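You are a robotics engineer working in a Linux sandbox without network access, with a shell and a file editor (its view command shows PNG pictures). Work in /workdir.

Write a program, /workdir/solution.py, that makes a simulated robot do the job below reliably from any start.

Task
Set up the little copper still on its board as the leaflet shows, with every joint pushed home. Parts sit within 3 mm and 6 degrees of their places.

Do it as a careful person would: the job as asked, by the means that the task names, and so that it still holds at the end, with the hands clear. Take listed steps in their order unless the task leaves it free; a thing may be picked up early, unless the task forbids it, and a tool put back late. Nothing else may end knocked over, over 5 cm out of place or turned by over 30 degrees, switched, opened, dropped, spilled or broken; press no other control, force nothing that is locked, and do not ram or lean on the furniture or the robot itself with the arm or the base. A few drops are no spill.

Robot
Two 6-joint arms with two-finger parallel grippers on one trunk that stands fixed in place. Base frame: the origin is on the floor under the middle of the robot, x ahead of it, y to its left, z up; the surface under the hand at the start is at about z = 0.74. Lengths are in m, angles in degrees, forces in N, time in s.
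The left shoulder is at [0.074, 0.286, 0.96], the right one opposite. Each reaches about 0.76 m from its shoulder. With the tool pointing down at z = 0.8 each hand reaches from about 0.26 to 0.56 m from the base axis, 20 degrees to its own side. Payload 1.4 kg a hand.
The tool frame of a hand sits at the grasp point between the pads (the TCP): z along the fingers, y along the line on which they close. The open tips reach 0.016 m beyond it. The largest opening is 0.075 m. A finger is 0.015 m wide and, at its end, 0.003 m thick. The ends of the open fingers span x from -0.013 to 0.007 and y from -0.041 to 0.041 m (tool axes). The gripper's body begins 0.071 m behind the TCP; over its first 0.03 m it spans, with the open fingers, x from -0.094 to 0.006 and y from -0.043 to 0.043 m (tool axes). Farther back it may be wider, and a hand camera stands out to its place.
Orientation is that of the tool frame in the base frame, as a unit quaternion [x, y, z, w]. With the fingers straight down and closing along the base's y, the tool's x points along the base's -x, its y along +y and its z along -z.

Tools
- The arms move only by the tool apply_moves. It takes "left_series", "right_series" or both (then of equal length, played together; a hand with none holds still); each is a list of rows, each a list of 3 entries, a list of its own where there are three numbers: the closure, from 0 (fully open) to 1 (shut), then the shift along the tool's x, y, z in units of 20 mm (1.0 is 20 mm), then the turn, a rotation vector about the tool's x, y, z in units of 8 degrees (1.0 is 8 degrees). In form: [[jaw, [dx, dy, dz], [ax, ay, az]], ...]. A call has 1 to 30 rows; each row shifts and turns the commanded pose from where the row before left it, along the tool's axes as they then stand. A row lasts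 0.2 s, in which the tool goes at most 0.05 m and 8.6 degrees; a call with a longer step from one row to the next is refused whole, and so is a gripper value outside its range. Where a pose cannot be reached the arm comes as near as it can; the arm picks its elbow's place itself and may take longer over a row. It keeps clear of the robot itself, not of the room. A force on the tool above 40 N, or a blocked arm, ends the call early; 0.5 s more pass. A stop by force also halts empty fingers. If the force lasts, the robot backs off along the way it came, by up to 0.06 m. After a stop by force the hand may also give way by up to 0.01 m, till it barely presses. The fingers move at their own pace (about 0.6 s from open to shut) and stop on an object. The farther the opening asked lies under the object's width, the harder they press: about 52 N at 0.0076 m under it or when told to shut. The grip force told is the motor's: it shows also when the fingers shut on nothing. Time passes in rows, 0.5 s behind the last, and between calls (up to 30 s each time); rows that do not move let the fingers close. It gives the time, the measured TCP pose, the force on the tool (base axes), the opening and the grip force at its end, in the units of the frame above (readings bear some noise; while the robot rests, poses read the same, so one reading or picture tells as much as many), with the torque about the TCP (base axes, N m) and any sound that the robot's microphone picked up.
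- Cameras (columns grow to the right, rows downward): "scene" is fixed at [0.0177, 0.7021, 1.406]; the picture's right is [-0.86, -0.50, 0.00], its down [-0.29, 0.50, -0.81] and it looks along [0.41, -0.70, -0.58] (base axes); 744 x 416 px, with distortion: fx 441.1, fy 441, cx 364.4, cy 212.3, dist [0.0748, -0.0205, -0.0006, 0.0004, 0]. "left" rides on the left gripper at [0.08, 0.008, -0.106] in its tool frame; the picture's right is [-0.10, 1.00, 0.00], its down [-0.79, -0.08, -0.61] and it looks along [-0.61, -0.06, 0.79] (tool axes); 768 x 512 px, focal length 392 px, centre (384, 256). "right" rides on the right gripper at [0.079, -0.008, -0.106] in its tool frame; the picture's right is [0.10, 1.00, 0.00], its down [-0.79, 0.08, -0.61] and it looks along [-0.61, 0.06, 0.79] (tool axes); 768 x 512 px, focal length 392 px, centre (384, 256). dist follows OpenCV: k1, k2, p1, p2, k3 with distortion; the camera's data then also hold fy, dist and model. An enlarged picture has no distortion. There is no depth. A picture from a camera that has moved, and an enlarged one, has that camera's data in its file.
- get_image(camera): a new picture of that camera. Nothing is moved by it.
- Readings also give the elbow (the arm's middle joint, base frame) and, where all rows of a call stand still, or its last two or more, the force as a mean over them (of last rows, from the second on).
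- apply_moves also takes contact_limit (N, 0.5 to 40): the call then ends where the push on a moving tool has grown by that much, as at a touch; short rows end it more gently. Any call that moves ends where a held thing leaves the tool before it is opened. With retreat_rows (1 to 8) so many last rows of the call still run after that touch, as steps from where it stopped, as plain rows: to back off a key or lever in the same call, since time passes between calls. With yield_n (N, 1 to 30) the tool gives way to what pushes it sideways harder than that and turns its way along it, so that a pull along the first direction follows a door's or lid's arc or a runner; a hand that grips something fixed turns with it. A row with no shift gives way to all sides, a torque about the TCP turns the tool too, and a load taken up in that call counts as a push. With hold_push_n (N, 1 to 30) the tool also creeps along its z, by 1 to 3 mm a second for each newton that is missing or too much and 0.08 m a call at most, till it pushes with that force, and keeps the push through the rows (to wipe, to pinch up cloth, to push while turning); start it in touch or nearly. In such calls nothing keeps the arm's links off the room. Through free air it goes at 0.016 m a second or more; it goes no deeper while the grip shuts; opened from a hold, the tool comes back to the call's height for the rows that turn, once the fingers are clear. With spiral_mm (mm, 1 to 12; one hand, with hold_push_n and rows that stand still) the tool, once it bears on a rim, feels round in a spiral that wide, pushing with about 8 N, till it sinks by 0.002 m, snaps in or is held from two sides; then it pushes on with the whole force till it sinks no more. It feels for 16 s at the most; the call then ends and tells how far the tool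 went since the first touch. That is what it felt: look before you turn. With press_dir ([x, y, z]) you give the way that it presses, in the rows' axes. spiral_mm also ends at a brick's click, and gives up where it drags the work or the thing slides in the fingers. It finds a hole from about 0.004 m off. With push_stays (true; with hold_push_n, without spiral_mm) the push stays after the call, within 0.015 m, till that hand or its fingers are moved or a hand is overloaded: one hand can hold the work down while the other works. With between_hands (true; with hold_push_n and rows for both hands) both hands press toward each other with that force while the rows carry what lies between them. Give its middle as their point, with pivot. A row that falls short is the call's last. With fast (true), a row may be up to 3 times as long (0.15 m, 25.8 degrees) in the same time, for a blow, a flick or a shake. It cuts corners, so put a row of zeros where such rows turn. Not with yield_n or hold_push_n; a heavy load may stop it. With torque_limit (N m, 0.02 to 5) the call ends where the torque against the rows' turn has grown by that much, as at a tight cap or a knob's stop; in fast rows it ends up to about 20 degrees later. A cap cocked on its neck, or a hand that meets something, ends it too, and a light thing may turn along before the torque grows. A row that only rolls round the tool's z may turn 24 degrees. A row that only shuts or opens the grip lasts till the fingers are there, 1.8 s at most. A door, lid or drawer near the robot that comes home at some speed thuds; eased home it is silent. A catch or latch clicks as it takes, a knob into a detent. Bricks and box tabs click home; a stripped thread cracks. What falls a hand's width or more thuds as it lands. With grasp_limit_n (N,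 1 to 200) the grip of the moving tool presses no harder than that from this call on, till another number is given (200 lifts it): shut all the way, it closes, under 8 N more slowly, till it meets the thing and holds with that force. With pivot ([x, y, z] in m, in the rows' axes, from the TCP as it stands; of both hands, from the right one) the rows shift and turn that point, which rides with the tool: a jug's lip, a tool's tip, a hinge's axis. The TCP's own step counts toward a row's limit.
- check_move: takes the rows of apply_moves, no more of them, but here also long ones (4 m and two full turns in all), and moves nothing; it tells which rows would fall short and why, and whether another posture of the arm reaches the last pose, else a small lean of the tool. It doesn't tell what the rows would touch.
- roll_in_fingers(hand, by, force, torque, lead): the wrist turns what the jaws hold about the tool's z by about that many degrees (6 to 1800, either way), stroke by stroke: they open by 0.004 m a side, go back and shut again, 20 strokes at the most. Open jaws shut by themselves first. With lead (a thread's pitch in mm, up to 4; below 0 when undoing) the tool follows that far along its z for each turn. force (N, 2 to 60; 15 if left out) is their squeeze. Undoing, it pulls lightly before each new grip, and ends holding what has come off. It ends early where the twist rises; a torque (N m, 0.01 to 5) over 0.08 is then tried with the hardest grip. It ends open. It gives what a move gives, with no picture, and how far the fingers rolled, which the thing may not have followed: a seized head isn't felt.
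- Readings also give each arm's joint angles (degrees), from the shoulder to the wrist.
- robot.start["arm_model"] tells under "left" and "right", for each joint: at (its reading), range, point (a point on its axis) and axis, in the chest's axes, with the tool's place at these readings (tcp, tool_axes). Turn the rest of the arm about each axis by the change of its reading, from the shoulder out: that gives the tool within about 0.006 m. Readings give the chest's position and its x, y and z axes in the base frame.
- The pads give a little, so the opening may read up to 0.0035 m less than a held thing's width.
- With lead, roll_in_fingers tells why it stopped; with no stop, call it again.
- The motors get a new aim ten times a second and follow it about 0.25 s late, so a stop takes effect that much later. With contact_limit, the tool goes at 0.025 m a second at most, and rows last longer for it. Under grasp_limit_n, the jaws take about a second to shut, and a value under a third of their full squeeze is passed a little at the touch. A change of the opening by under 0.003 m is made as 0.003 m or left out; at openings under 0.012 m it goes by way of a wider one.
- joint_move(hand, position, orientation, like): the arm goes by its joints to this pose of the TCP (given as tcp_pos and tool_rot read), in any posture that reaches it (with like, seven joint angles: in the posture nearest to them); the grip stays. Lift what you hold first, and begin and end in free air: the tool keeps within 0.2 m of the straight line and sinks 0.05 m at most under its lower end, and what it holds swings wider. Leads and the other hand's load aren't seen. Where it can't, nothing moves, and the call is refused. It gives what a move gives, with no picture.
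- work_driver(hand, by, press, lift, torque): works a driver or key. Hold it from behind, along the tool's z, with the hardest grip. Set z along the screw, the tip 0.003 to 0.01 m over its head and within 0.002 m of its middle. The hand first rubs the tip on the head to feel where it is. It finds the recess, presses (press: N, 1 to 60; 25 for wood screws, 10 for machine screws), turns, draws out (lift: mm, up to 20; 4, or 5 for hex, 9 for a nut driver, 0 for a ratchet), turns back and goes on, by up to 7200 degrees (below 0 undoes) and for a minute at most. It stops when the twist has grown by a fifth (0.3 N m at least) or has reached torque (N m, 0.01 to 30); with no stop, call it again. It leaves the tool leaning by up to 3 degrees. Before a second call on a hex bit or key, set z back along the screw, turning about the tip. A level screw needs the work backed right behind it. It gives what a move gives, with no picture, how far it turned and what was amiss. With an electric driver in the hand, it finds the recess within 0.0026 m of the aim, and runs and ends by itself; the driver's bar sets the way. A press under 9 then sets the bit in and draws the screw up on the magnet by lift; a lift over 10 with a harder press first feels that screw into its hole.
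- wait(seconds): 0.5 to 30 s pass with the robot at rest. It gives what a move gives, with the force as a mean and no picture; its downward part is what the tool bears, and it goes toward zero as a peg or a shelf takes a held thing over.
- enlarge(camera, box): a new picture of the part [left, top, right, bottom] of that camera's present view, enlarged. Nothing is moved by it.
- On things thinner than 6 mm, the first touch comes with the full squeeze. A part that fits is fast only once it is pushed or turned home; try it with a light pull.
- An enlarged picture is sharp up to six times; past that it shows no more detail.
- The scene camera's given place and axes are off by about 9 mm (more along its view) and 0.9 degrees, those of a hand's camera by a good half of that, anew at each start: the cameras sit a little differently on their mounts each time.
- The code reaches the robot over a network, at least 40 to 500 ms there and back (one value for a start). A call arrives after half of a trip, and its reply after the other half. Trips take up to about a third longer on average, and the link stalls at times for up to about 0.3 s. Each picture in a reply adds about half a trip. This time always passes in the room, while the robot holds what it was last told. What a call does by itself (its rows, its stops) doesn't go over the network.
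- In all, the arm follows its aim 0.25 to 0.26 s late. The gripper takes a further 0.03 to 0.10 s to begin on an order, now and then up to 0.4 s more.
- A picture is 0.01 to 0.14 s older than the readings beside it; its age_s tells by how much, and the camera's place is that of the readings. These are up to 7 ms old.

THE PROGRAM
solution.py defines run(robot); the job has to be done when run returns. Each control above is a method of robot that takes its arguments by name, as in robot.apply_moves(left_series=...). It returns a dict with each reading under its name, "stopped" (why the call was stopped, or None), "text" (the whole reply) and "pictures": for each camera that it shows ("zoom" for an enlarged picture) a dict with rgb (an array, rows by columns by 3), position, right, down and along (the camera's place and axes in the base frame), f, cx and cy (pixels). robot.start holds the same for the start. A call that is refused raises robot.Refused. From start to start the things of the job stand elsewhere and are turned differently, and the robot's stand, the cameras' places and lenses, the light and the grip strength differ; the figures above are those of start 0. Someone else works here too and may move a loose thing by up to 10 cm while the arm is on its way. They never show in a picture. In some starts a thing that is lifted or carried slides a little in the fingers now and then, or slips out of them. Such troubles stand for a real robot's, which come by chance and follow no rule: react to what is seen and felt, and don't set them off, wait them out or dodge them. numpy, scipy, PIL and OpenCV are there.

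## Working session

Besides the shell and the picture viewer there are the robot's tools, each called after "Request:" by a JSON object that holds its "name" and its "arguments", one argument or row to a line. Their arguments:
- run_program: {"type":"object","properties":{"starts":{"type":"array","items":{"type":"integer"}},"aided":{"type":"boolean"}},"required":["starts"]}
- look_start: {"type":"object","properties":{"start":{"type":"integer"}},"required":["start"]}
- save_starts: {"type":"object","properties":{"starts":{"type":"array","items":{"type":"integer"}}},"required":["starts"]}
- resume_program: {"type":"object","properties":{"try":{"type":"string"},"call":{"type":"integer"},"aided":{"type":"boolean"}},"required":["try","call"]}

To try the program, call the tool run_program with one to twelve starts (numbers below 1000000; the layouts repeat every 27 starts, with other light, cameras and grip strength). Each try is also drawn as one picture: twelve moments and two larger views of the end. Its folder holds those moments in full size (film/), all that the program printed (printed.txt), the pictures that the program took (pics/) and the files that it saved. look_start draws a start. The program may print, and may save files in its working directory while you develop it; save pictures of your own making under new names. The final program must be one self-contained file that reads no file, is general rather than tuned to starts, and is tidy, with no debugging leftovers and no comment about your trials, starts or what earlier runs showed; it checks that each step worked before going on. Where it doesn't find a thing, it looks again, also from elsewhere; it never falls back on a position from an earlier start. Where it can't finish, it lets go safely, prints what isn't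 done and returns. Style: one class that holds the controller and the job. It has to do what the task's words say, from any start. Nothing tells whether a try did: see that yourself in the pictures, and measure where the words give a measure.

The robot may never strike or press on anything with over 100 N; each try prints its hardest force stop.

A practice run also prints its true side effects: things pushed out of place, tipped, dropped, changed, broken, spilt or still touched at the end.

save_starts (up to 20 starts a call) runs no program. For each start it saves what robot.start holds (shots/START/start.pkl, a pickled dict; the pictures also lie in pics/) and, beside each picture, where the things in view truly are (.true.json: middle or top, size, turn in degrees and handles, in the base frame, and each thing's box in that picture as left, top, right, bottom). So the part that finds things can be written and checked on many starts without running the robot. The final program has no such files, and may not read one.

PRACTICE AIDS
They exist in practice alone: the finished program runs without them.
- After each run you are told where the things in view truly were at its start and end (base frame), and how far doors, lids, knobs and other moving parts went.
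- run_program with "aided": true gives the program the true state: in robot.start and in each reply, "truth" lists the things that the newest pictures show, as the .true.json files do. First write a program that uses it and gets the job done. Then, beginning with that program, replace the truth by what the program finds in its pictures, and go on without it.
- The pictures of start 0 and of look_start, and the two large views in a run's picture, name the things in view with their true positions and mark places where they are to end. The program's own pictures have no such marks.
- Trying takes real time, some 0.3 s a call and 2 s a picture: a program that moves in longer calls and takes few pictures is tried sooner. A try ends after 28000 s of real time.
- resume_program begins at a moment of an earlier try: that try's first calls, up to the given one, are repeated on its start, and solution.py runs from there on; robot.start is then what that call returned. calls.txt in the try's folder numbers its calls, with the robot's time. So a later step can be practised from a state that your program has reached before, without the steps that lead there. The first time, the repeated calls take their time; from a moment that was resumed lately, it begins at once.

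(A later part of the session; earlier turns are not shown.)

```bash
cd /workdir; cat src/70_find.py src/80_class.py
```

```text
# ---------------------------------------------------------------- searching the table

# Poses from which the left hand surveys the table, mirrored for the right: x, y, z, heading, tilt.
SURVEY = [(0.29, 0.51, 0.95, -20, 5), (0.29, 0.32, 0.95, -40, -5), (0.45, 0.25, 0.95, -70, 0), (0.33, 0.10, 0.98, -25, 10),
          (0.31, 0.09, 0.98, 50, -5), (0.47, 0.10, 0.95, -20, 20), (0.53, 0.23, 0.95, 10, 25), (0.45, 0.46, 0.95, -10, 10),
          (0.46, 0.40, 0.95, 80, 5), (0.39, 0.47, 0.95, 90, -5), (0.27, 0.30, 0.97, 75, 0)]
CELL = 4 * MM
LEVELS = np.arange(3, 84, 9) * MM


def table_share(views, low, cells, known):
    """For a grid of levels over the table: in what share of the views the bare table shows through each cell."""
    total = np.zeros((len(LEVELS), cells[1], cells[0], 2), np.float32)
    x, y = np.meshgrid(low[0] + CELL * np.arange(cells[0]), low[1] + CELL * np.arange(cells[1]))
    for view in views:
        hidden = view.hidden.copy()
        for name, frame, *_ in view.screens + known:
            if in_sight(view, name, frame):
                cover(view, hidden, apply(frame, shape_of(name).coarse))
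        layers = np.dstack([view.table * (1 - hidden), 1 - hidden]).astype(np.float32)
        for k, level in enumerate(LEVELS):
            pixels, depth = project(view, np.stack([x, y, 0 * x + TABLE_Z + level], -1))
            weight = np.where(depth > 0.05, 0.16 / np.maximum(depth, 0.3) ** 2, 0)[..., None]
            total[k] += weight * cv2.remap(layers, np.clip(pixels, -9, 9000).astype(np.float32), None, cv2.INTER_LINEAR)
    return (total[..., 0] + 0.1) / (total[..., 1] + 0.2)


def likely_places(share, low, name, rest, count):
    """The poses, resting like rest, at which a thing would cover no table and have table round it; the best first."""
    shape, upright = shape_of(name), lean_of(rest) % np.pi < 0.01
    span = 2 * np.pi / (SYMMETRY.get(name, np.inf) if upright else 1)
    yaws = np.linspace(0, span, max(1, int(span / (10 * DEG))), endpoint=False)
    if name == "leaflet":
        yaws = np.arange(-110, -69, 2) * DEG
    half = int((norm(apply(rest, shape.coarse)[:, :2]).max() + 0.014) / CELL)
    levels = LEVELS[LEVELS < apply(rest, shape.coarse)[:, 2].max()][:len(share)]
    z, y, x = np.meshgrid(levels, *[CELL * np.arange(-half, half + 1)] * 2, indexing="ij")
    gap = distance(shape, apply(inverse(rest), np.stack([x, y, z], -1).reshape(-1, 3))).reshape(x.shape)
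    inside, shell = gap < 1.5 * MM, (gap > 4 * MM) & (gap < 13 * MM)
    kernel = np.float32(shell / shell.sum() - 1.3 * inside / inside.sum())
    scores = []
    for yaw in yaws:
        turning = cv2.getRotationMatrix2D((half, half), -yaw / DEG, 1)
        scores.append(sum(cv2.filter2D(layer, -1, cv2.warpAffine(k, turning, k.shape), borderType=cv2.BORDER_REPLICATE)
                          for layer, k in zip(share, kernel)))
    scores, found = np.array(scores), []
    for _ in range(count):
        k, row, column = np.unravel_index(scores.argmax(), scores.shape)
        place = standing(low[0] + CELL * column, low[1] + CELL * row, yaws[k]) @ rest
        found.append((scores[k, row, column], place))
        alike = abs(wrap((yaws - yaws[k]) * 2 * np.pi / (span or 1))) < 1.0
        scores[alike, max(row - 4, 0):row + 5, max(column - 4, 0):column + 5] = -9
    return found


def on_table(frame, shift=1.0 * MM, yaw=1.0 * DEG):
    return body(frame, spread(shift, 0.15 * DEG, 0.25 * MM, yaw))


def points_of(name, frame):
    """A thing's surface as balls without radius."""
    return np.pad(apply(frame, shape_of(name).coarse), ((0, 0), (0, 1)))


def overlaps(name, frame, things, depth=6 * MM):
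    """Whether a thing at a pose would lie in one of the things, which are (name, pose) pairs."""
    own = points_of(name, frame)
    return any(min(gap_to_things(own, [other]), gap_to_things(points_of(*other), [(name, frame)])) < -depth
               or norm(own.mean(0) - points_of(*other).mean(0)) < 2 * depth for other in things)


def best_views(views, name, frame, count):
    """Copies of the views that show most of a thing, each with a carrier of its own that is held."""
    points, sizes = apply(frame, shape_of(name).coarse[::3]), []
    for view in views:
        pixels, depth = project(view, points)
        sizes.append(in_picture(view, pixels, depth).mean() ** 2 / max(depth.mean(), 0.2))
    return [Rec(**{**vars(views[k]), "carrier": body(views[k].carrier.pose)}) for k in np.argsort(sizes)[::-1][:count] if sizes[k]]


def try_place(views, name, frame, known):
    """Fits a thing near a pose on the table, with the cameras held. Gives how well it shows, and the pose."""
    views, thing = best_views(views, name, frame, 4), on_table(frame, 0.01, 15 * DEG)
    if not views:
        return 0.0, frame
    length, share = backing(fit(views, {name: thing}, (7, 6, 5, 4, 3, 2, 1.5), known))
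    return share * min(1.0, length / 120), thing.pose


def search(views, wanted, known, middle=(0.5, 0.0), reach=(0.38, 0.76), count=4):
    """Looks in the views for things, given as (name, resting pose). Gives the finds (support, name, pose), the best first."""
    low, cells = np.subtract(middle, reach), np.int32(2 * np.array(reach) / CELL)
    others = [(name, thing.pose) for name, thing in known.items()]
    share, finds = table_share(views, low, cells, others), []
    for name, rest in wanted:
        for score, frame in likely_places(share, low, name, rest, count):
            if score > 0.0 and not overlaps(name, frame, others, 10 * MM):
                support, frame = try_place(views, name, frame, known)
                finds.append((support, name, frame, score))
    return sorted(finds, key=lambda find: -find[0])


# ---------------------------------------------------------------- the controller

class Trouble(Exception):
    """A step did not work and has to be tried anew."""


class StillBuilder:
    def __init__(self, robot):
        self.robot = robot
        self.random = np.random.default_rng(0)
        self.things = {}
        self.bulk = [("unknown", standing(0, 0))]
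        self.seated = []
        self.lost = {}
        self.arms = {hand: Rec(hand=hand, sightings=[], spell=0, slopes=np.zeros((0, 18)), gain=np.zeros((0, 0)),
                               weights=np.zeros(0), tool=body(np.eye(4)), jaw=0.0, holds=None, grasp=None,
                               bears=False, failures=[]) for hand in SIDE}
        self.take_readings(robot.start)
        for hand, arm in self.arms.items():
            arm.command = arm.reading
            picture = (robot.start["pictures"] or {}).get(hand)  #DBG
            if not picture: continue  #DBG
            picture = robot.start["pictures"][hand]
            arm.mount, arm.focal = inverse(arm.reading) @ camera_pose(picture), picture["f"]

    # ------------------------------------------------------------ readings and plain moves

    def call(self, control, **arguments):
        reply = getattr(self.robot, control)(**arguments)
        self.take_readings(reply)
        dbg_call(self, control, arguments, reply)  #DBG
        return reply

    def take_readings(self, reply):
        for hand, arm in self.arms.items():
            if reply.get(hand + "_tcp_pos") is not None:
                arm.reading = pose(Rotation.from_quat(reply[hand + "_tool_rot"]).as_matrix(), reply[hand + "_tcp_pos"])
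                arm.q = np.delete(reply[hand + "_joint angles"], 2) * DEG
                arm.width = reply[hand + "_gripper_width"]
                arm.force = np.array(reply.get(hand + "_mean force") or reply[hand + "_contact_force"], float)
                self.predict(arm)

    def predict(self, arm):
        """Sets the tool, and what it holds, where the readings say they truly are."""
        arm.tool.pose = nudged(arm.reading, pose_error(arm, arm.q))
        if arm.holds:
            self.things[arm.holds].pose = arm.tool.pose @ self.things[arm.holds].mean

    def play(self, arm, poses, **limits):
        """Runs the hand through commanded poses, one a row. Gives the reason if it was stopped."""
        rows = rows_for(poses, arm.jaw)
        for first in range(0, len(rows), 30):
            reply = self.call("apply_moves", **{arm.hand + "_series": rows[first:first + 30]}, **limits)
            arm.command = arm.reading if reply["stopped"] else poses[min(first + 30, len(rows))]
            if arm.holds and arm.width < max(arm.held_width - 4 * MM, 0.4 * arm.held_width):
                raise Trouble(f"the {arm.holds} slipped out of the {arm.hand} hand")
            if reply["stopped"]:
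                return reply["stopped"]
        return None

    def slide(self, arm, tool, pace=0.012, **limits):
        """Moves the tool straight to a true pose."""
        return self.play(arm, paced(np.array([arm.command, order_for(arm, tool)[0]]), pace, 1), **limits)

    def settle(self, arm, tool, tolerance=0.5 * MM):
        """In free air: takes up what the arm has come to rest short of a true pose."""
        for _ in range(3):
            miss = difference(tool, arm.tool.pose)
            if norm(miss[:3]) < tolerance and norm(miss[3:]) < 10 * tolerance:
                break
            arm.command = arm.reading
            self.slide(arm, tool)
        miss = difference(tool, arm.tool.pose)
        if norm(miss[:3]) > 5 * MM or norm(miss[3:]) > 3 * DEG:
            raise Trouble(f"the {arm.hand} hand did not get to its place")

    def open_to(self, arm, width, **limits):
        arm.jaw = float(np.clip(1 - width / FULL_OPENING, 0, 1))
        self.call("apply_moves", **{arm.hand + "_series": [[arm.jaw, [0, 0, 0], [0, 0, 0]]]}, **limits)

    # ------------------------------------------------------------ keeping clear

    def other(self, arm):
        return self.arms[OTHER[arm.hand]]

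    def obstacles(self, without=()):
        held = [arm.holds for arm in self.arms.values()]
        return self.bulk + [(name, thing.pose) for name, thing in self.things.items() if name not in [*without, *held]]

    def gaps(self, arm, q, tools, opening, obstacles, load=None, alone=False):
        """The least gap, for each posture, between the arm (with a load, given as points) and all else."""
        own = hand_balls(opening)
        if load is not None:
            own = np.vstack([own, np.pad(load, ((0, 0), (0, 1)))])
        links = link_balls(arm.hand, q)
        balls = np.concatenate([placed_balls(tools, own), links[:, 5:]], 1)
        gap = np.minimum(gap_to_things(balls, obstacles), gap_to_room(balls))
        coarse = np.concatenate([balls[:, :len(HAND_BALLS)], balls[:, len(HAND_BALLS):len(own):8]], 1)
        gap = np.minimum(gap, gap_between(coarse, links[:, :6]))
        if not alone:
            other = self.other(arm)
            its = hand_balls(other.width)
            its = placed_balls(other.tool.pose, np.vstack([HAND_BALLS, its[len(HAND_BALLS)::8]]))
            its = np.vstack([its, link_balls(other.hand, other.q)] + (
                [np.pad(apply(self.things[other.holds].pose, shape_of(other.holds).coarse[::6]), ((0, 0), (0, 1)))] if other.holds else []))
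            gap = np.minimum(gap, gap_between(np.concatenate([coarse, links], 1), its) - 0.015)
        return gap

    def load_of(self, arm):
        return apply(self.things[arm.holds].mean, shape_of(arm.holds).coarse) if arm.holds else None

    def way(self, arm, goal):
        """Joint angles along a free way from where the arm is to the goal's."""
        start, obstacles, load = arm.q, self.obstacles(), self.load_of(arm)
        ends = np.array([start, goal])
        tips = true_tool(arm, ends)
        room = self.gaps(arm, ends, tips, arm.width, obstacles, load)

        def leg(a, b):
            return a + np.linspace(0, 1, 2 + int(abs(b - a).max() / (3 * DEG) + norm(b[:3] - a[:3]) / (3 * DEG)))[1:, None] * (b - a)

        def free(vias):
            q = np.vstack([start] + [leg(a, b) for a, b in zip([start, *vias], [*vias, goal])])
            for some in (q[::5], q):
                tools = true_tool(arm, some)
                from_ends = norm(tools[:, None, :3, 3] - tips[:, :3, 3])
                wanted = np.minimum((room - 2 * MM + 0.15 * from_ends).min(1), 0.018)
                if (self.gaps(arm, some, tools, arm.width, obstacles, load) < wanted).any() or (backward(arm.hand, tools)[1] < -0.5).all():
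                    return None
            return q

        def raised(q, height):
            above, spare = backward(arm.hand, shifted(forward(arm.hand, q)[0], height * UP))
            return above if spare > 2 * DEG else q - (0, 2.2 * height, 0, 0, 0, 0)

        lowest = [min(apply(tip, points)[:, 2].min() for points in (finger_points(), load) if points is not None) for tip in tips]
        clear = np.clip(np.minimum(TABLE_Z + CRUISE - np.array(lowest), norm(tips[1, :2, 3] - tips[0, :2, 3])), 0, None)
        lifts = [sorted({0, low, low / 2, low + 0.04, low + 0.1, low + 0.16}) for low in clear]
        heights = sorted(((a, b) for a in lifts[0] for b in lifts[1]),
                         key=lambda pair: sum(pair) + 9 * np.clip(clear - pair, 0, None).sum())
        choices = [[raised(start, a), raised(goal, b)] for a, b in heights]
        for _ in range(80):
            via = (start + goal + FOLDED) / 3 + self.random.normal(0, (0.5, 0.35, 0.3, 0.3, 0.2, 0.4))
            first, last = self.random.choice((0, 0.05, 0.12), 2)
            choices.append([raised(start, first), np.clip(via, JOINT_LOW + 0.2, JOINT_HIGH - 0.2), raised(goal, last)])
        for vias in choices:
            if (backward(arm.hand, forward(arm.hand, np.array(vias))[0])[1] > 0).all() and (q := free(vias)) is not None:
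                return q
        return None

    def travel(self, arm, tool):
        """Takes the tool through free air to a true pose."""
        self.follow(arm, order_for(arm, tool)[1])
        self.settle(arm, tool, 2.5 * MM)

    def follow(self, arm, goal):
        q = self.way(arm, goal)
        if q is None:
            raise Trouble(f"no free way for the {arm.hand} hand")
        poses = forward(arm.hand, q)[0]
        if self.play(arm, paced(np.concatenate([poses, poses[-1:]]), 0.025 if arm.holds else 0.035, 2)):
            raise Trouble(f"the {arm.hand} arm met something on its way")

    def park(self, arm):
        if norm(arm.q - PARKED) > 0.1:
            self.follow(arm, PARKED)

    # ------------------------------------------------------------ looking

    def view_of(self, arm, picture, carrier):
        view, other = make_view(picture, carrier, arm.mount), self.other(arm)
        view.hidden = hand_mask(view, arm.width + MM * bool(arm.holds), 1.5 * MM)
        for ball in link_balls(other.hand, other.q):
            cover(view, view.hidden, ball[None, :3], 1.15 * ball[3])
        view.screens = [(name, frame, 2 * MM) for name, frame in hand_pieces(other.tool.pose, other.width)]
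        return view

    def snap(self, arm):
        """A view of a hand's camera; its carrier is the tool, expected where the readings say."""
        picture = self.call("get_image", camera=arm.hand)["pictures"][arm.hand]
        arm.tool.mean, arm.tool.prior = arm.tool.pose.copy(), pose_doubt(arm, arm.q) + arm.bears * spread(2 * MM, 0.4 * DEG)
        return self.view_of(arm, picture, arm.tool)

    def close_up(self, arm, view, points):
        """An enlarged view of the points, or None if they do not show."""
        pixels, depth = project(view, points)
        pixels = pixels[(depth > 0.03) & (pixels > 0).all(1) & (pixels < view.size).all(1)]
        if len(pixels) < 3:
            return None
        half = np.maximum(np.ptp(pixels, axis=0) / 2 + 8, (64, 43))
        middle = (pixels.min(0) + pixels.max(0)) / 2
        box = np.clip(np.r_[middle - half, middle + half], 0, np.tile(view.size, 2))
        picture = self.call("enlarge", camera=arm.hand, box=[int(v) for v in box])["pictures"]["zoom"]
        return self.view_of(arm, picture, arm.tool)

    def look(self, arms, focus=None):
        """Takes pictures (also enlarged ones of the focus points) and brings hands and things into line with them."""
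        views = [self.snap(arm) for arm in arms]
        resting = {name: thing for name, thing in self.things.items() if name not in self.lost}
        support = fit(views, resting, (6, 4, 3, 2))
        for arm, view in zip(arms, views):
            if arm.holds and backing({k: v for k, v in support.items() if views[k[0]] is view}, arm.holds)[1] < 0.45:
                self.find_in_hand(arm, view)
                support = fit(views, resting, (4, 3, 2, 1.5))
        close = [] if focus is None else [self.close_up(arm, view, focus) for arm, view in zip(arms, views)]
        close = [view for view in close if view is not None]
        support = fit(views + close, resting, (6, 4, 3, 2, 1.5, 1.5) if close else (1.5, 1.2))
        for k, arm in enumerate(arms):
            length, share = backing({key: v for key, v in support.items() if key[0] == k and key[1] != arm.holds})
            if length > 150 and share > 0.4 and not arm.bears:
                arm.sightings = arm.sightings[-70:] + [sighting(arm.q, arm.spell, arm.reading, arm.tool)]
                learn_faults(arm)
        dbg_look(self, arms, views + close, resting, support)  #DBG
        self.remember(resting, support)
        return views, support

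    def remember(self, things, support):
        """Makes the fitted poses the ones to expect, and notes which things were not where they should be."""
        for name, thing in things.items():
            length, share = backing(support, name)
            if thing.parent is None:
                if length > 100 and share < 0.3:
                    self.lost[name] = thing.mean[:3, 3]
                    thing.pose = thing.mean.copy()
                elif length > 20:
                    step = difference(thing.pose, thing.mean) * (1, 1, 0, 0, 0, 1)
                    thing.mean = nudged(thing.mean, step)
                    thing.prior = spread(0.7 * MM, 0.15 * DEG, 0.25 * MM, 0.7 * DEG)
            elif name in [arm.holds for arm in self.arms.values()] and share > 0.35:
                thing.mean, thing.prior = inverse(thing.parent.pose) @ thing.pose, thing.cov + GRIP_DRIFT
        for arm in self.arms.values():
            self.predict(arm)

    def find_in_hand(self, arm, view):
        """Searches for a part that has slid or turned between the pads."""
        thing = self.things[arm.holds]
        shifts = np.arange(-15, 15.1, 2.5) * MM
        steps = np.array([(x, 0, z, 0, a, 0) for x in shifts for z in shifts for a in np.arange(-40, 41, 5) * DEG])
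        pivot = pose(position=thing.mean[:3, :3] @ arm.grasp.middle + thing.mean[:3, 3])
        grips = nudged(pivot, steps) @ inverse(pivot) @ thing.mean
        edges = visible_edges(view, arm.holds, thing.pose)
        if len(edges.index) > 10:
            scores = pose_scores(view, edges, arm.tool.pose @ grips, 2) - 0.1 * norm(steps * (15, 0, 15, 0, 0.5, 0))
            thing.mean, thing.prior = grips[scores.argmax()], GRIP_DOUBT
            thing.pose = arm.tool.pose @ thing.mean

    def vantage(self, arm, point, rises, ranges, worth=lambda view: 0.0, tries=25):
        """A true tool pose, clear of everything, from which the camera sees the point well."""
        count, uniform = 4000, self.random.uniform
        rise, far = uniform(*rises, count) * DEG, uniform(*ranges, count)
        where = np.c_[uniform(-0.45, 0.45, count), uniform(-0.48, -0.3, count), np.ones(count)]
        facing = tool_axes(bearing(arm.hand, point)[0] + uniform(-2, 2, count), np.pi / 2 - rise - 16 * DEG, uniform(-0.5, 0.5, count))
        eye = point - far[:, None] * unit(np.einsum("nij,nj->ni", facing @ arm.mount[:3, :3], where))
        tools = pose(facing, eye - facing @ arm.mount[:3, 3])
        _, q, room = order_for(arm, tools)
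        costs = strain(q, room) + 2 * far + 0.15 * norm(q - arm.q) + 0.3 * abs(where[:, 0])
        order = [k for k in np.argsort(costs)[:600] if np.isfinite(costs[k])]
        best, obstacles = (np.inf, None), self.obstacles()
        for some in np.array_split(self.random.permutation(order), 20):
            if len(some) and tries > 0:
                for k in some[self.gaps(arm, q[some], tools[some], arm.width, obstacles) > 0.015][:4]:
                    tries -= 1
                    best = min(best, (costs[k] - worth(self.sketch(arm, tools[k])), tools[k]), key=lambda pair: pair[0])
        return best[1]

    def sketch(self, arm, tool):
        """The view, without a picture, that a hand's camera would have from a pose."""
        blank = {"rgb": np.zeros((64, 96, 3), np.uint8), "f": arm.focal / 8, "cx": 48, "cy": 32}
        return self.view_of(arm, blank, body(tool))

    def shown_share(self, view, name, frame, zone=None):
        """The share of a thing's edges, of those near the points zone if given, that nothing hides in the view."""
        others = [(n, thing.pose, 0.0) for n, thing in self.things.items() if n != name]
        bare = Rec(**{**vars(view), "screens": [], "hidden": 0 * view.hidden, "f": view.f / 4})
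        lengths = []
        for edges in (visible_edges(view, name, frame, others), visible_edges(bare, name, frame)):
            near = 1 if zone is None else norm(apply(frame, edges.points)[:, None] - zone).min(1, initial=9) < 0.02
            lengths.append((edges.lengths * edges.trust * near).sum())
        return lengths[0] / (lengths[1] + 1e-6)
```

```bash
cd /workdir; cat src/82_survey.py src/83_plan.py src/84_handle.py src/86_job.py
```

```text
    # ------------------------------------------------------------ finding the things

    def calibrate_mount(self, arm):
        """Measures how the camera sits on the hand, from where the fingers show in its picture."""
        camera = body(arm.mount, spread(3.5 * MM, 0.4 * DEG))
        view = make_view(self.call("get_image", camera=arm.hand)["pictures"][arm.hand], camera)
        view.hidden[int(0.77 * view.size[1]):] = 1
        fingers = {name: body(frame) for name, frame in hand_pieces(np.eye(4), arm.width)[:2]}
        aim(view, fingers, 20, 2)
        support = fit([view], fingers, (8, 6, 5, 4, 3, 2, 2, 1.5))
        log("mount", arm.hand, backing(support), difference(camera.pose, camera.mean) * 1000)  #DBG
        if backing(support)[1] > 0.5:
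            arm.mount = camera.pose
        return backing(support)[1] > 0.5

    def survey_view(self, arm, x, y, z, heading, tilt):
        """Takes a view from a pose, given for the left hand. The view keeps its own carrier and readings."""
        side = SIDE[arm.hand]
        q, _ = backward(arm.hand, pose(tool_axes(side * heading * DEG, tilt * DEG), (x, side * y, z)))
        self.follow(arm, q)
        view = self.snap(arm)
        view.carrier = body(arm.tool.pose, arm.tool.prior)
        view.arm, view.q, view.reading = arm, arm.q, arm.reading
        return view

    def adjust(self, views, reaches):
        """Fits survey views and the things found so far, and learns the arms' errors from them."""
        for arm in self.arms.values():
            arm.sightings = [s for s in arm.sightings if s.spell >= 0]
        support = fit(views, self.things, reaches)
        for k, view in enumerate(views):
            length, share = backing({key: v for key, v in support.items() if key[0] == k})
            view.good = length > 200 and share > 0.45
            if view.good:
                view.arm.sightings.append(sighting(view.q, -1, view.reading, view.carrier))
        for arm in self.arms.values():
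            learn_faults(arm)
            self.predict(arm)
        for view in views:
            expected = nudged(view.reading, pose_error(view.arm, view.q))
            view.carrier.mean, view.carrier.prior = expected, 2 * pose_doubt(view.arm, view.q)
            if not view.good:
                view.carrier.pose = expected.copy()
        0 and log("adjust", [round(backing({key: v for key, v in support.items() if key[0] == k})[1], 2) for k in range(len(views))])  #DBG
        return support

    def survey(self):
        """Looks over the whole table with both hands' cameras."""
        views = []
        for arm in self.arms.values():
            self.park(self.other(arm))
            self.calibrate_mount(arm)
            self.open_to(arm, 0.0, grasp_limit_n=10)
            views += [self.survey_view(arm, *place) for place in SURVEY]
        return views

    def find_board(self, views):
        """Finds the board while the cameras' poses are still in doubt, and corrects them by it."""
        low, best = np.array([0.12, -0.6]), Rec(support=0.0)
        for _, frame in likely_places(table_share(views, low, (160, 300), []), low, "board", np.eye(4), 4):
            trial = Rec(views=[Rec(**{**vars(view), "carrier": body(view.carrier.pose, view.carrier.prior)}) for view in views],
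                        board=on_table(frame, 0.02, 8 * DEG))
            showing = [view for view in trial.views if self.shown_share(view, "board", frame) > 0.4]
            for view in showing:
                aim(view, {"board": trial.board}, 50, 4)
            if showing:
                trial.support = backing(fit(showing, {"board": trial.board}, (12, 10, 8, 6, 4, 3, 2, 1.5)))[1]
                0 and log("board", len(showing), trial.support, trial.board.pose[:2, 3], yaw_of(trial.board.pose) / DEG)  #DBG
                best = max(best, trial, key=lambda t: t.support)
        if best.support < 0.4:
            raise Trouble("the board is not to be seen")
        self.things["board"] = best.board
        for view, fitted in zip(views, best.views):
            view.carrier.pose = fitted.carrier.pose
        self.adjust(views, (3, 2, 1.5))

    def accept(self, finds, least):
        """Takes over, the best first, the finds that show well enough and lie where nothing else does."""
        for support, name, frame, _ in finds:
            if support > least and name not in self.things and not overlaps(name, frame, self.obstacles()):
                self.things[name] = on_table(frame, 5 * MM, 4 * DEG)

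    def find_things(self, views):
        """Finds all the things in the survey's views; each round corrects the cameras' poses for the next."""
        self.find_board(views)
        self.bulk = []
        for least in (0.33, 0.36, 0.36):
            wanted = [(name, np.eye(4)) for name in [*PARTS, *FIXTURES] if name not in [*self.things, "neck"]]
            finds = search(views, wanted, self.things)
            log("finds", " ".join("%s %.2f/%.2f" % (f[1][:5], f[0], f[3]) for f in finds[:16]))  #DBG
            self.accept(finds, least)
            if "pipe holder" in self.things and "neck" not in self.things:
                places = self.things["pipe holder"].pose @ pose(rot(2, (0, np.pi))) @ NECK_IN_HOLDER
                _, frame = max((try_place(views, "neck", place, {}) for place in places), key=lambda find: find[0])
                self.things["neck"] = on_table(frame, 5 * MM, 4 * DEG)
                self.things["pipe holder"] = on_table(frame @ inverse(NECK_IN_HOLDER), 5 * MM, 4 * DEG)
            for view in views:
                if not view.good:
                    aim(view, self.things, 12, 2)
            support = self.adjust(views, (6, 4, 3, 2, 1.5))
            log("shares", " ".join("%s %.0f/%.2f" % (n[:5], *backing(support, n)) for n in self.things))  #DBG
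            self.things = {name: thing for name, thing in self.things.items() if backing(support, name)[1] > 0.35}
        self.find_bulk(views)

    def find_bulk(self, views):
        """Marks the leaflet and the bottles behind the parts, from where they hide the table."""
        low = np.array([0.5, -0.8])
        share = table_share(views, low, (125, 400), self.obstacles())
        for name, sought, levels in (("leaflet", "leaflet", 1), ("bottles", "bottle", 3)):
            for score, frame in likely_places(share[:levels], low, sought, np.eye(4), 5):
                if score > 0.2 and frame[0, 3] > 0.62 and not overlaps(sought, frame, self.obstacles(), 0.02):
                    self.bulk.append((name, frame))
                    log("bulk", name, "%.2f" % score, frame[:2, 3], round(yaw_of(frame) / DEG))  #DBG
                    break

    # ------------------------------------------------------------ choosing grasps

    def place(self, name, frame, grasps, over=LIFT, rough=False):
        """A pose of a part, with a cost for each hand, twin and grasp; nearness to things is added when it matters."""
        frames = frame @ twins(name, 12 if rough else 36)
        tools = frames[:, None] @ np.array([grasp.frame for grasp in grasps])
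        costs = np.full((2,) + tools.shape[:2], np.inf, np.float32)
        tip = np.array([open_width(grasp.width) / 2 for grasp in grasps]) * abs(tools[..., 2, 1]) - 0.016 * tools[..., 2, 2]
        likely = (tools[..., 2, 2] < 0.6) & (tools[..., 2, 3] - tip > TABLE_Z)
        likely[likely] = gap_to_room(placed_balls(tools[likely], HAND_BALLS[[0, 3, 12, 15, -2, -1]])) > 0
        tools = tools[likely]
        for cost, arm in zip(costs, self.arms.values()):
            if len(tools):
                posture = backward(arm.hand, tools) if rough else order_for(arm, tools)[1:]
                tried = [2 * np.exp(-np.square((tools - tool) * (2, 2, 2, 20)).sum((1, 2))) for tool in arm.failures]
                cost[likely] = strain(*posture) + 2 * tools[:, 2, 1] ** 2 + sum(tried)
        return Rec(name=name, frames=frames, costs=costs, least=costs.min(1), checked=np.isinf(costs), over=over)

    def nearness(self, arm, tools, opening, obstacles):
        """A cost for the nearness to things and limits on a way of the tool."""
        _, q, room = order_for(arm, tools)
        if (room < 2 * DEG).any() or (gap := self.gaps(arm, q, tools, opening, obstacles, alone=True).min()) < 1.2 * MM:
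            return np.inf
        return 0.8 * np.clip(1 - gap / 0.009, 0, 1) ** 2 + 0.25 * strain(q, room).max()

    def way_in(self, arm, tool, opening, obstacles):
        """Where the open fingers best come from to a grasp, from above or from behind: its cost and direction."""
        above = unit(UP - tool[2, 1] * tool[:3, 1] - 0.15 * tool[:3, 2])
        best = (np.inf, above)
        for fee, direction in ((0.0, above), (0.3, unit(above - tool[:3, 2])), (0.4, -tool[:3, 2])):
            if fee < best[0]:
                tools = shifted(tool, np.outer((0, 0.008, 0.02, APPROACH), direction))
                best = min(best, (fee + self.nearness(arm, tools, opening, obstacles), direction), key=lambda way: way[0])
        return best

    def check_grasp(self, place, hand, grasps, number):
        """Adds the cost of nearness for a grasp's best twin at a place. Gives whether that was still to do."""
        index = (hand, place.costs[hand, :, number].argmin(), number)
        if place.checked[index]:
            return False
        arm, grasp, frame = list(self.arms.values())[hand], grasps[number], place.frames[index[1]]
        tool, obstacles = frame @ grasp.frame, self.obstacles([place.name])
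        cost = self.nearness(arm, shifted(tool, np.outer((0, 0.5, 1), place.over * UP)), grasp.width, obstacles)
        if np.isfinite(cost):
            opening = open_width(grasp.width) if place.over == LIFT else release_width(grasp.width)
            cost += self.way_in(arm, tool, opening, obstacles + [(place.name, frame)])[0]
        place.costs[index] += cost
        place.checked[index], place.least[hand, number] = True, place.costs[hand, :, number].min()
        return True

    def seat_of(self, name):
        """The pose that a part has to end in."""
        if name == "neck":
            ends = [apply(self.things[n].pose, np.array([[0, 0, z * MM]]))[0] for n, z in (("dome", 49), ("worm", 70))]
            along = ends[1] - ends[0]
            return pose(rot(2, np.arctan2(along[1], along[0])), np.r_[np.mean(ends, 0)[:2], ends[0][2] - 21 * MM])
        return self.things[PARTS[name].base].pose @ PARTS[name].seat

    def free_spots(self, name):
        """Places on the table, handy for the arms, where a part may be put down for a new grasp."""
        spots = np.array([(x, y, TABLE_Z) for x in np.arange(0.3, 0.6, 0.02) for y in np.arange(-0.5, 0.51, 0.02)])
        balls = np.c_[spots + 0.015 * UP, np.full(len(spots), shape_of(name).radius + 0.005)]
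        gap = gap_to_things(balls[:, None], self.obstacles([name]))
        chosen = []
        for wish in [(x, y) for x in (0.34, 0.48) for y in (-0.35, -0.15, 0.0, 0.15, 0.35)]:
            cost = np.where(gap > 0.005, norm(spots[:, :2] - wish) - 3 * gap, np.inf)
            if cost.min() < 0.1 and all(norm(spots[cost.argmin()] - spot) > 0.05 for spot in chosen):
                chosen.append(spots[cost.argmin()])
        return chosen

    def stops_for(self, name, grasps):
        """The ways to lay a part on the table and take it anew: (place to put it, place to take it, fee)."""
        stops = []
        for spot in self.free_spots(name):
            for rest in resting_poses(name):
                level = lean_of(rest) % np.pi < 0.01
                for yaw in np.arange(0, 1 if level and name not in SYMMETRY else 360, 45) * DEG:
                    frame = standing(*spot[:2], yaw) @ rest
                    put = take = self.place(name, frame, grasps, rough=True)
                    if name == "neck":
                        put = self.place(name, shifted(frame, 0.01 * UP), grasps, rough=True)
                    stops.append((put, take, 2.0 if level else 3.5))
        return stops

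    def plan(self, name):
        """Chooses hand and grasp for a part, and where to put it: on its seat, or on the table to take it anew."""
        thing, arms, grasps = self.things[name], list(self.arms.values()), grasps_of(name)
        holders = [k for k, arm in enumerate(arms) if arm.holds]
        if holders:
            grasps = grasps + [Rec(**{**vars(arms[holders[0]].grasp), "frame": inverse(thing.mean)})]
        start = self.place(name, thing.pose, grasps)
        if holders:
            start.checked[:], start.least[:], start.least[holders[0], -1] = True, np.inf, 0.0
        seat, stops = self.place(name, self.seat_of(name), grasps, PARTS[name].over + MM), None
        own = np.array([grasp.cost for grasp in grasps], np.float32)
        for count in range(6000):
            cost, legs = cheapest_route(start, seat, stops or [], own)
            if cost > GOOD_ENOUGH and stops is None:
                stops = self.stops_for(name, grasps)
            elif not any([self.check_grasp(place, hand, grasps, number) for hand, number, *places in legs for place in places]):
                break
        if not legs:
            raise Trouble(f"no grasp takes the {name} to its place")
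        hand, number, _, put = legs[0]
        first, last = (place.frames[place.costs[hand, :, number].argmin()] for place in (start, put))
        plan = Rec(arm=arms[hand], grasp=grasps[number], twin=inverse(thing.pose) @ first, goal=last, at_seat=put is seat)
        dbg_plan(self, name, plan, cost, legs, count)  #DBG
        return plan

    # ------------------------------------------------------------ taking and putting

    def check_in_place(self, name, expected):
        moved = difference(self.things[name].pose, expected)
        if name in self.lost or norm(moved[:3]) > 0.012:
            raise Trouble(f"the {name} is not where it was")

    def pick(self, name, plan):
        arm, thing, grasp = plan.arm, self.things[name], plan.grasp
        self.park(self.other(arm))
        self.open_to(arm, open_width(grasp.width))
        thing.pose, thing.mean = thing.pose @ plan.twin, thing.mean @ plan.twin
        expected, tool = thing.pose.copy(), thing.pose @ grasp.frame
        self.travel(arm, shifted(tool, APPROACH * way_in(tool)))
        for height in (0.015, 0.0):
            if thing.parent is None:
                thing.prior = spread(3 * MM, 0.15 * DEG, 0.25 * MM, 3 * DEG)
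            self.look([arm])
            self.check_in_place(name, expected)
            tool = thing.pose @ grasp.frame
            if height:
                self.slide(arm, shifted(tool, height * way_in(tool)), contact_limit=12)
                self.settle(arm, shifted(tool, height * way_in(tool)), 1.0 * MM)
            elif self.slide(arm, tool, 0.005, contact_limit=8) and norm(difference(tool, arm.tool.pose)[:3]) > 3 * MM:
                raise Trouble(f"the fingers met something on their way to the {name}")
        self.settle(arm, tool, 0.8 * MM)
        self.open_to(arm, 0.0, grasp_limit_n=grasp.force)
        self.call("wait", seconds=0.5)
        log("gripped", name, "width %.1f of %.1f" % (arm.width * 1000, grasp.width * 1000), difference(arm.tool.pose, tool) * 1000)  #DBG
        if not max(grasp.width - 4.5 * MM, 0.3 * grasp.width) < arm.width < grasp.width + 4 * MM:
            self.open_to(arm, open_width(grasp.width))
            raise Trouble(f"the fingers did not close on the {name} as they should")
        held = self.things[name] = body(thing.pose, GRIP_DOUBT, arm.tool)
        held.mean[1, 3] -= apply(held.mean, grasp.middle[None])[0, 1]
        arm.holds, arm.grasp, arm.held_width, arm.spell = name, grasp, arm.width, arm.spell + 1
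        self.slide(arm, shifted(arm.tool.pose, LIFT * UP), 0.008)
        self.look([arm])

    def tool_at(self, arm, goal):
        """The tool's pose that has the held part at the goal."""
        return goal @ inverse(self.things[arm.holds].mean)

    def aligned(self, name, seat, goal):
        """Of the poses that seat a part, the one nearest to goal."""
        if name in SYMMETRY:
            return min(seat @ twins(name, 1), key=lambda frame: norm(difference(frame, goal)[3:]))
        return pose(swing(goal[:3, 2], seat[:3, 2]) @ goal[:3, :3], seat[:3, 3])

    def let_go(self, arm):
        """Opens the fingers and draws the hand up and away."""
        name, thing = arm.holds, self.things[arm.holds]
        arm.holds, arm.spell = None, arm.spell + 1
        self.things[name] = on_table(thing.pose, 3 * MM, 3 * DEG)
        self.open_to(arm, release_width(arm.grasp.width))
        self.slide(arm, shifted(arm.tool.pose, APPROACH * way_in(arm.tool.pose)), 0.008)

    def put_down(self, arm, goal):
        """Sets the held part on the table."""
        name = arm.holds
        self.travel(arm, self.tool_at(arm, shifted(goal, LIFT * UP)))
        self.look([arm])
        self.slide(arm, self.tool_at(arm, shifted(goal, 0.008 * UP)), contact_limit=12)
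        self.settle(arm, self.tool_at(arm, shifted(goal, 0.008 * UP)))
        self.slide(arm, self.tool_at(arm, shifted(goal, -1.5 * MM * UP)), 0.003, contact_limit=8)
        self.let_go(arm)
        self.things[name] = on_table(goal, 3 * MM, 3 * DEG)
        self.look([arm])

    def watch(self, arm, name, goal):
        """Brings the other hand's camera to where it sees the held part and its seat. Gives the points to look at."""
        watcher, spec, thing = self.other(arm), PARTS[name], self.things[name]
        points = shape_of(name).coarse
        feet = [apply(goal, points[(points[:, 2] < z + spec.entry + 0.004) & (x * points[:, 0] >= 0)]) for x, z in
                ([(1, 0.0), (-1, 0.021)] if name == "neck" else [(0, 0.0)])]
        if name == "worm":
            feet = [foot + 0.06 * UP for foot in feet]
        zone, bases = np.vstack(feet), ["dome", "worm"] if name == "neck" else [spec.base]
        holder = unit((zone.mean(0) - (arm.tool.pose @ arm.mount)[:3, 3]))

        def worth(view):
            across = norm(np.cross(holder, unit(zone.mean(0) - lens_of(view)[:3, 3])))
            shares = [self.shown_share(view, base, self.things[base].pose, zone) for base in bases]
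            return 1.5 * across + 3 * self.shown_share(view, name, thing.pose) + 3 * min(shares)

        self.open_to(watcher, 0.0, grasp_limit_n=10)
        tool = self.vantage(watcher, zone.mean(0) + 0.015 * UP, (15, 42), (0.24, 0.42), worth)
        if tool is not None:
            self.travel(watcher, tool)
        return ([arm] if tool is None else [watcher, arm]), zone

    def line_up(self, arm, name, goal, height, arms, zone):
        """Holds the part straight over its seat at a height, by sight. Gives the seat as last seen."""
        for _ in range(4):
            self.settle(arm, self.tool_at(arm, shifted(goal, height * UP)))
            self.look(arms, np.vstack([zone, apply(self.things[name].pose, shape_of(name).coarse)]))
            goal = self.aligned(name, self.seat_of(name), goal)
            miss = difference(shifted(goal, height * UP), self.things[name].pose)
            log("line up", name, "h %.0f" % (height * 1000), "miss", miss[:3] * 1000, miss[3:] / DEG)  #DBG
            if norm(miss[:2]) < 1.5 * MM and abs(miss[2]) < 3 * MM and norm(miss[3:]) < 2 * DEG:
                break
        self.settle(arm, self.tool_at(arm, shifted(goal, height * UP)), 0.4 * MM)
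        return goal

    def seat(self, arm, name, goal):
        """Puts the held part in its place and pushes it home."""
        spec = PARTS[name]
        self.travel(arm, self.tool_at(arm, shifted(goal, spec.over * UP)))
        arms, zone = self.watch(arm, name, goal)
        goal = self.line_up(arm, name, goal, spec.over, arms, zone)
        low = spec.entry + 4 * MM
        if self.slide(arm, self.tool_at(arm, shifted(goal, low * UP)), 0.005, contact_limit=10):
            raise Trouble(f"the {name} met something on its way down")
        goal = self.line_up(arm, name, goal, low, arms, zone)
        dbg_insert(self, arm, name, goal, arms, zone)  #DBG

    # ------------------------------------------------------------ the job

    def fetch(self, name):
        """Takes a part to its place, with new grasps on the way if need be."""
        for _ in range(4):
            plan = self.plan(name)
            self.pick(name, plan)
            if plan.at_seat:
                return self.seat(plan.arm, name, plan.goal)
            self.put_down(plan.arm, plan.goal)
        raise Trouble(f"the {name} could not be taken in a way that fits its place")

    def work(self):
        dbg_resume(self) or dbg_find(self, self.survey())  #DBG
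        for name in PARTS:
            if name not in self.seated:
                dbg_save(self, name)  #DBG
                for k in range(3):  #DBG
                    try:  #DBG
                        self.fetch(name)
                        break  #DBG
                    except Trouble as e:  #DBG
                        if "not where" not in str(e): raise  #DBG
                        t = D.truth[name]; self.lost.pop(name, None)  #DBG
                        self.things[name] = on_table(standing(*t["centre"][:2], t["yaw"] * DEG))  #DBG
        for arm in self.arms.values():
            self.park(arm)


def run(robot):
    dbg_run(StillBuilder(robot))  #DBG
```

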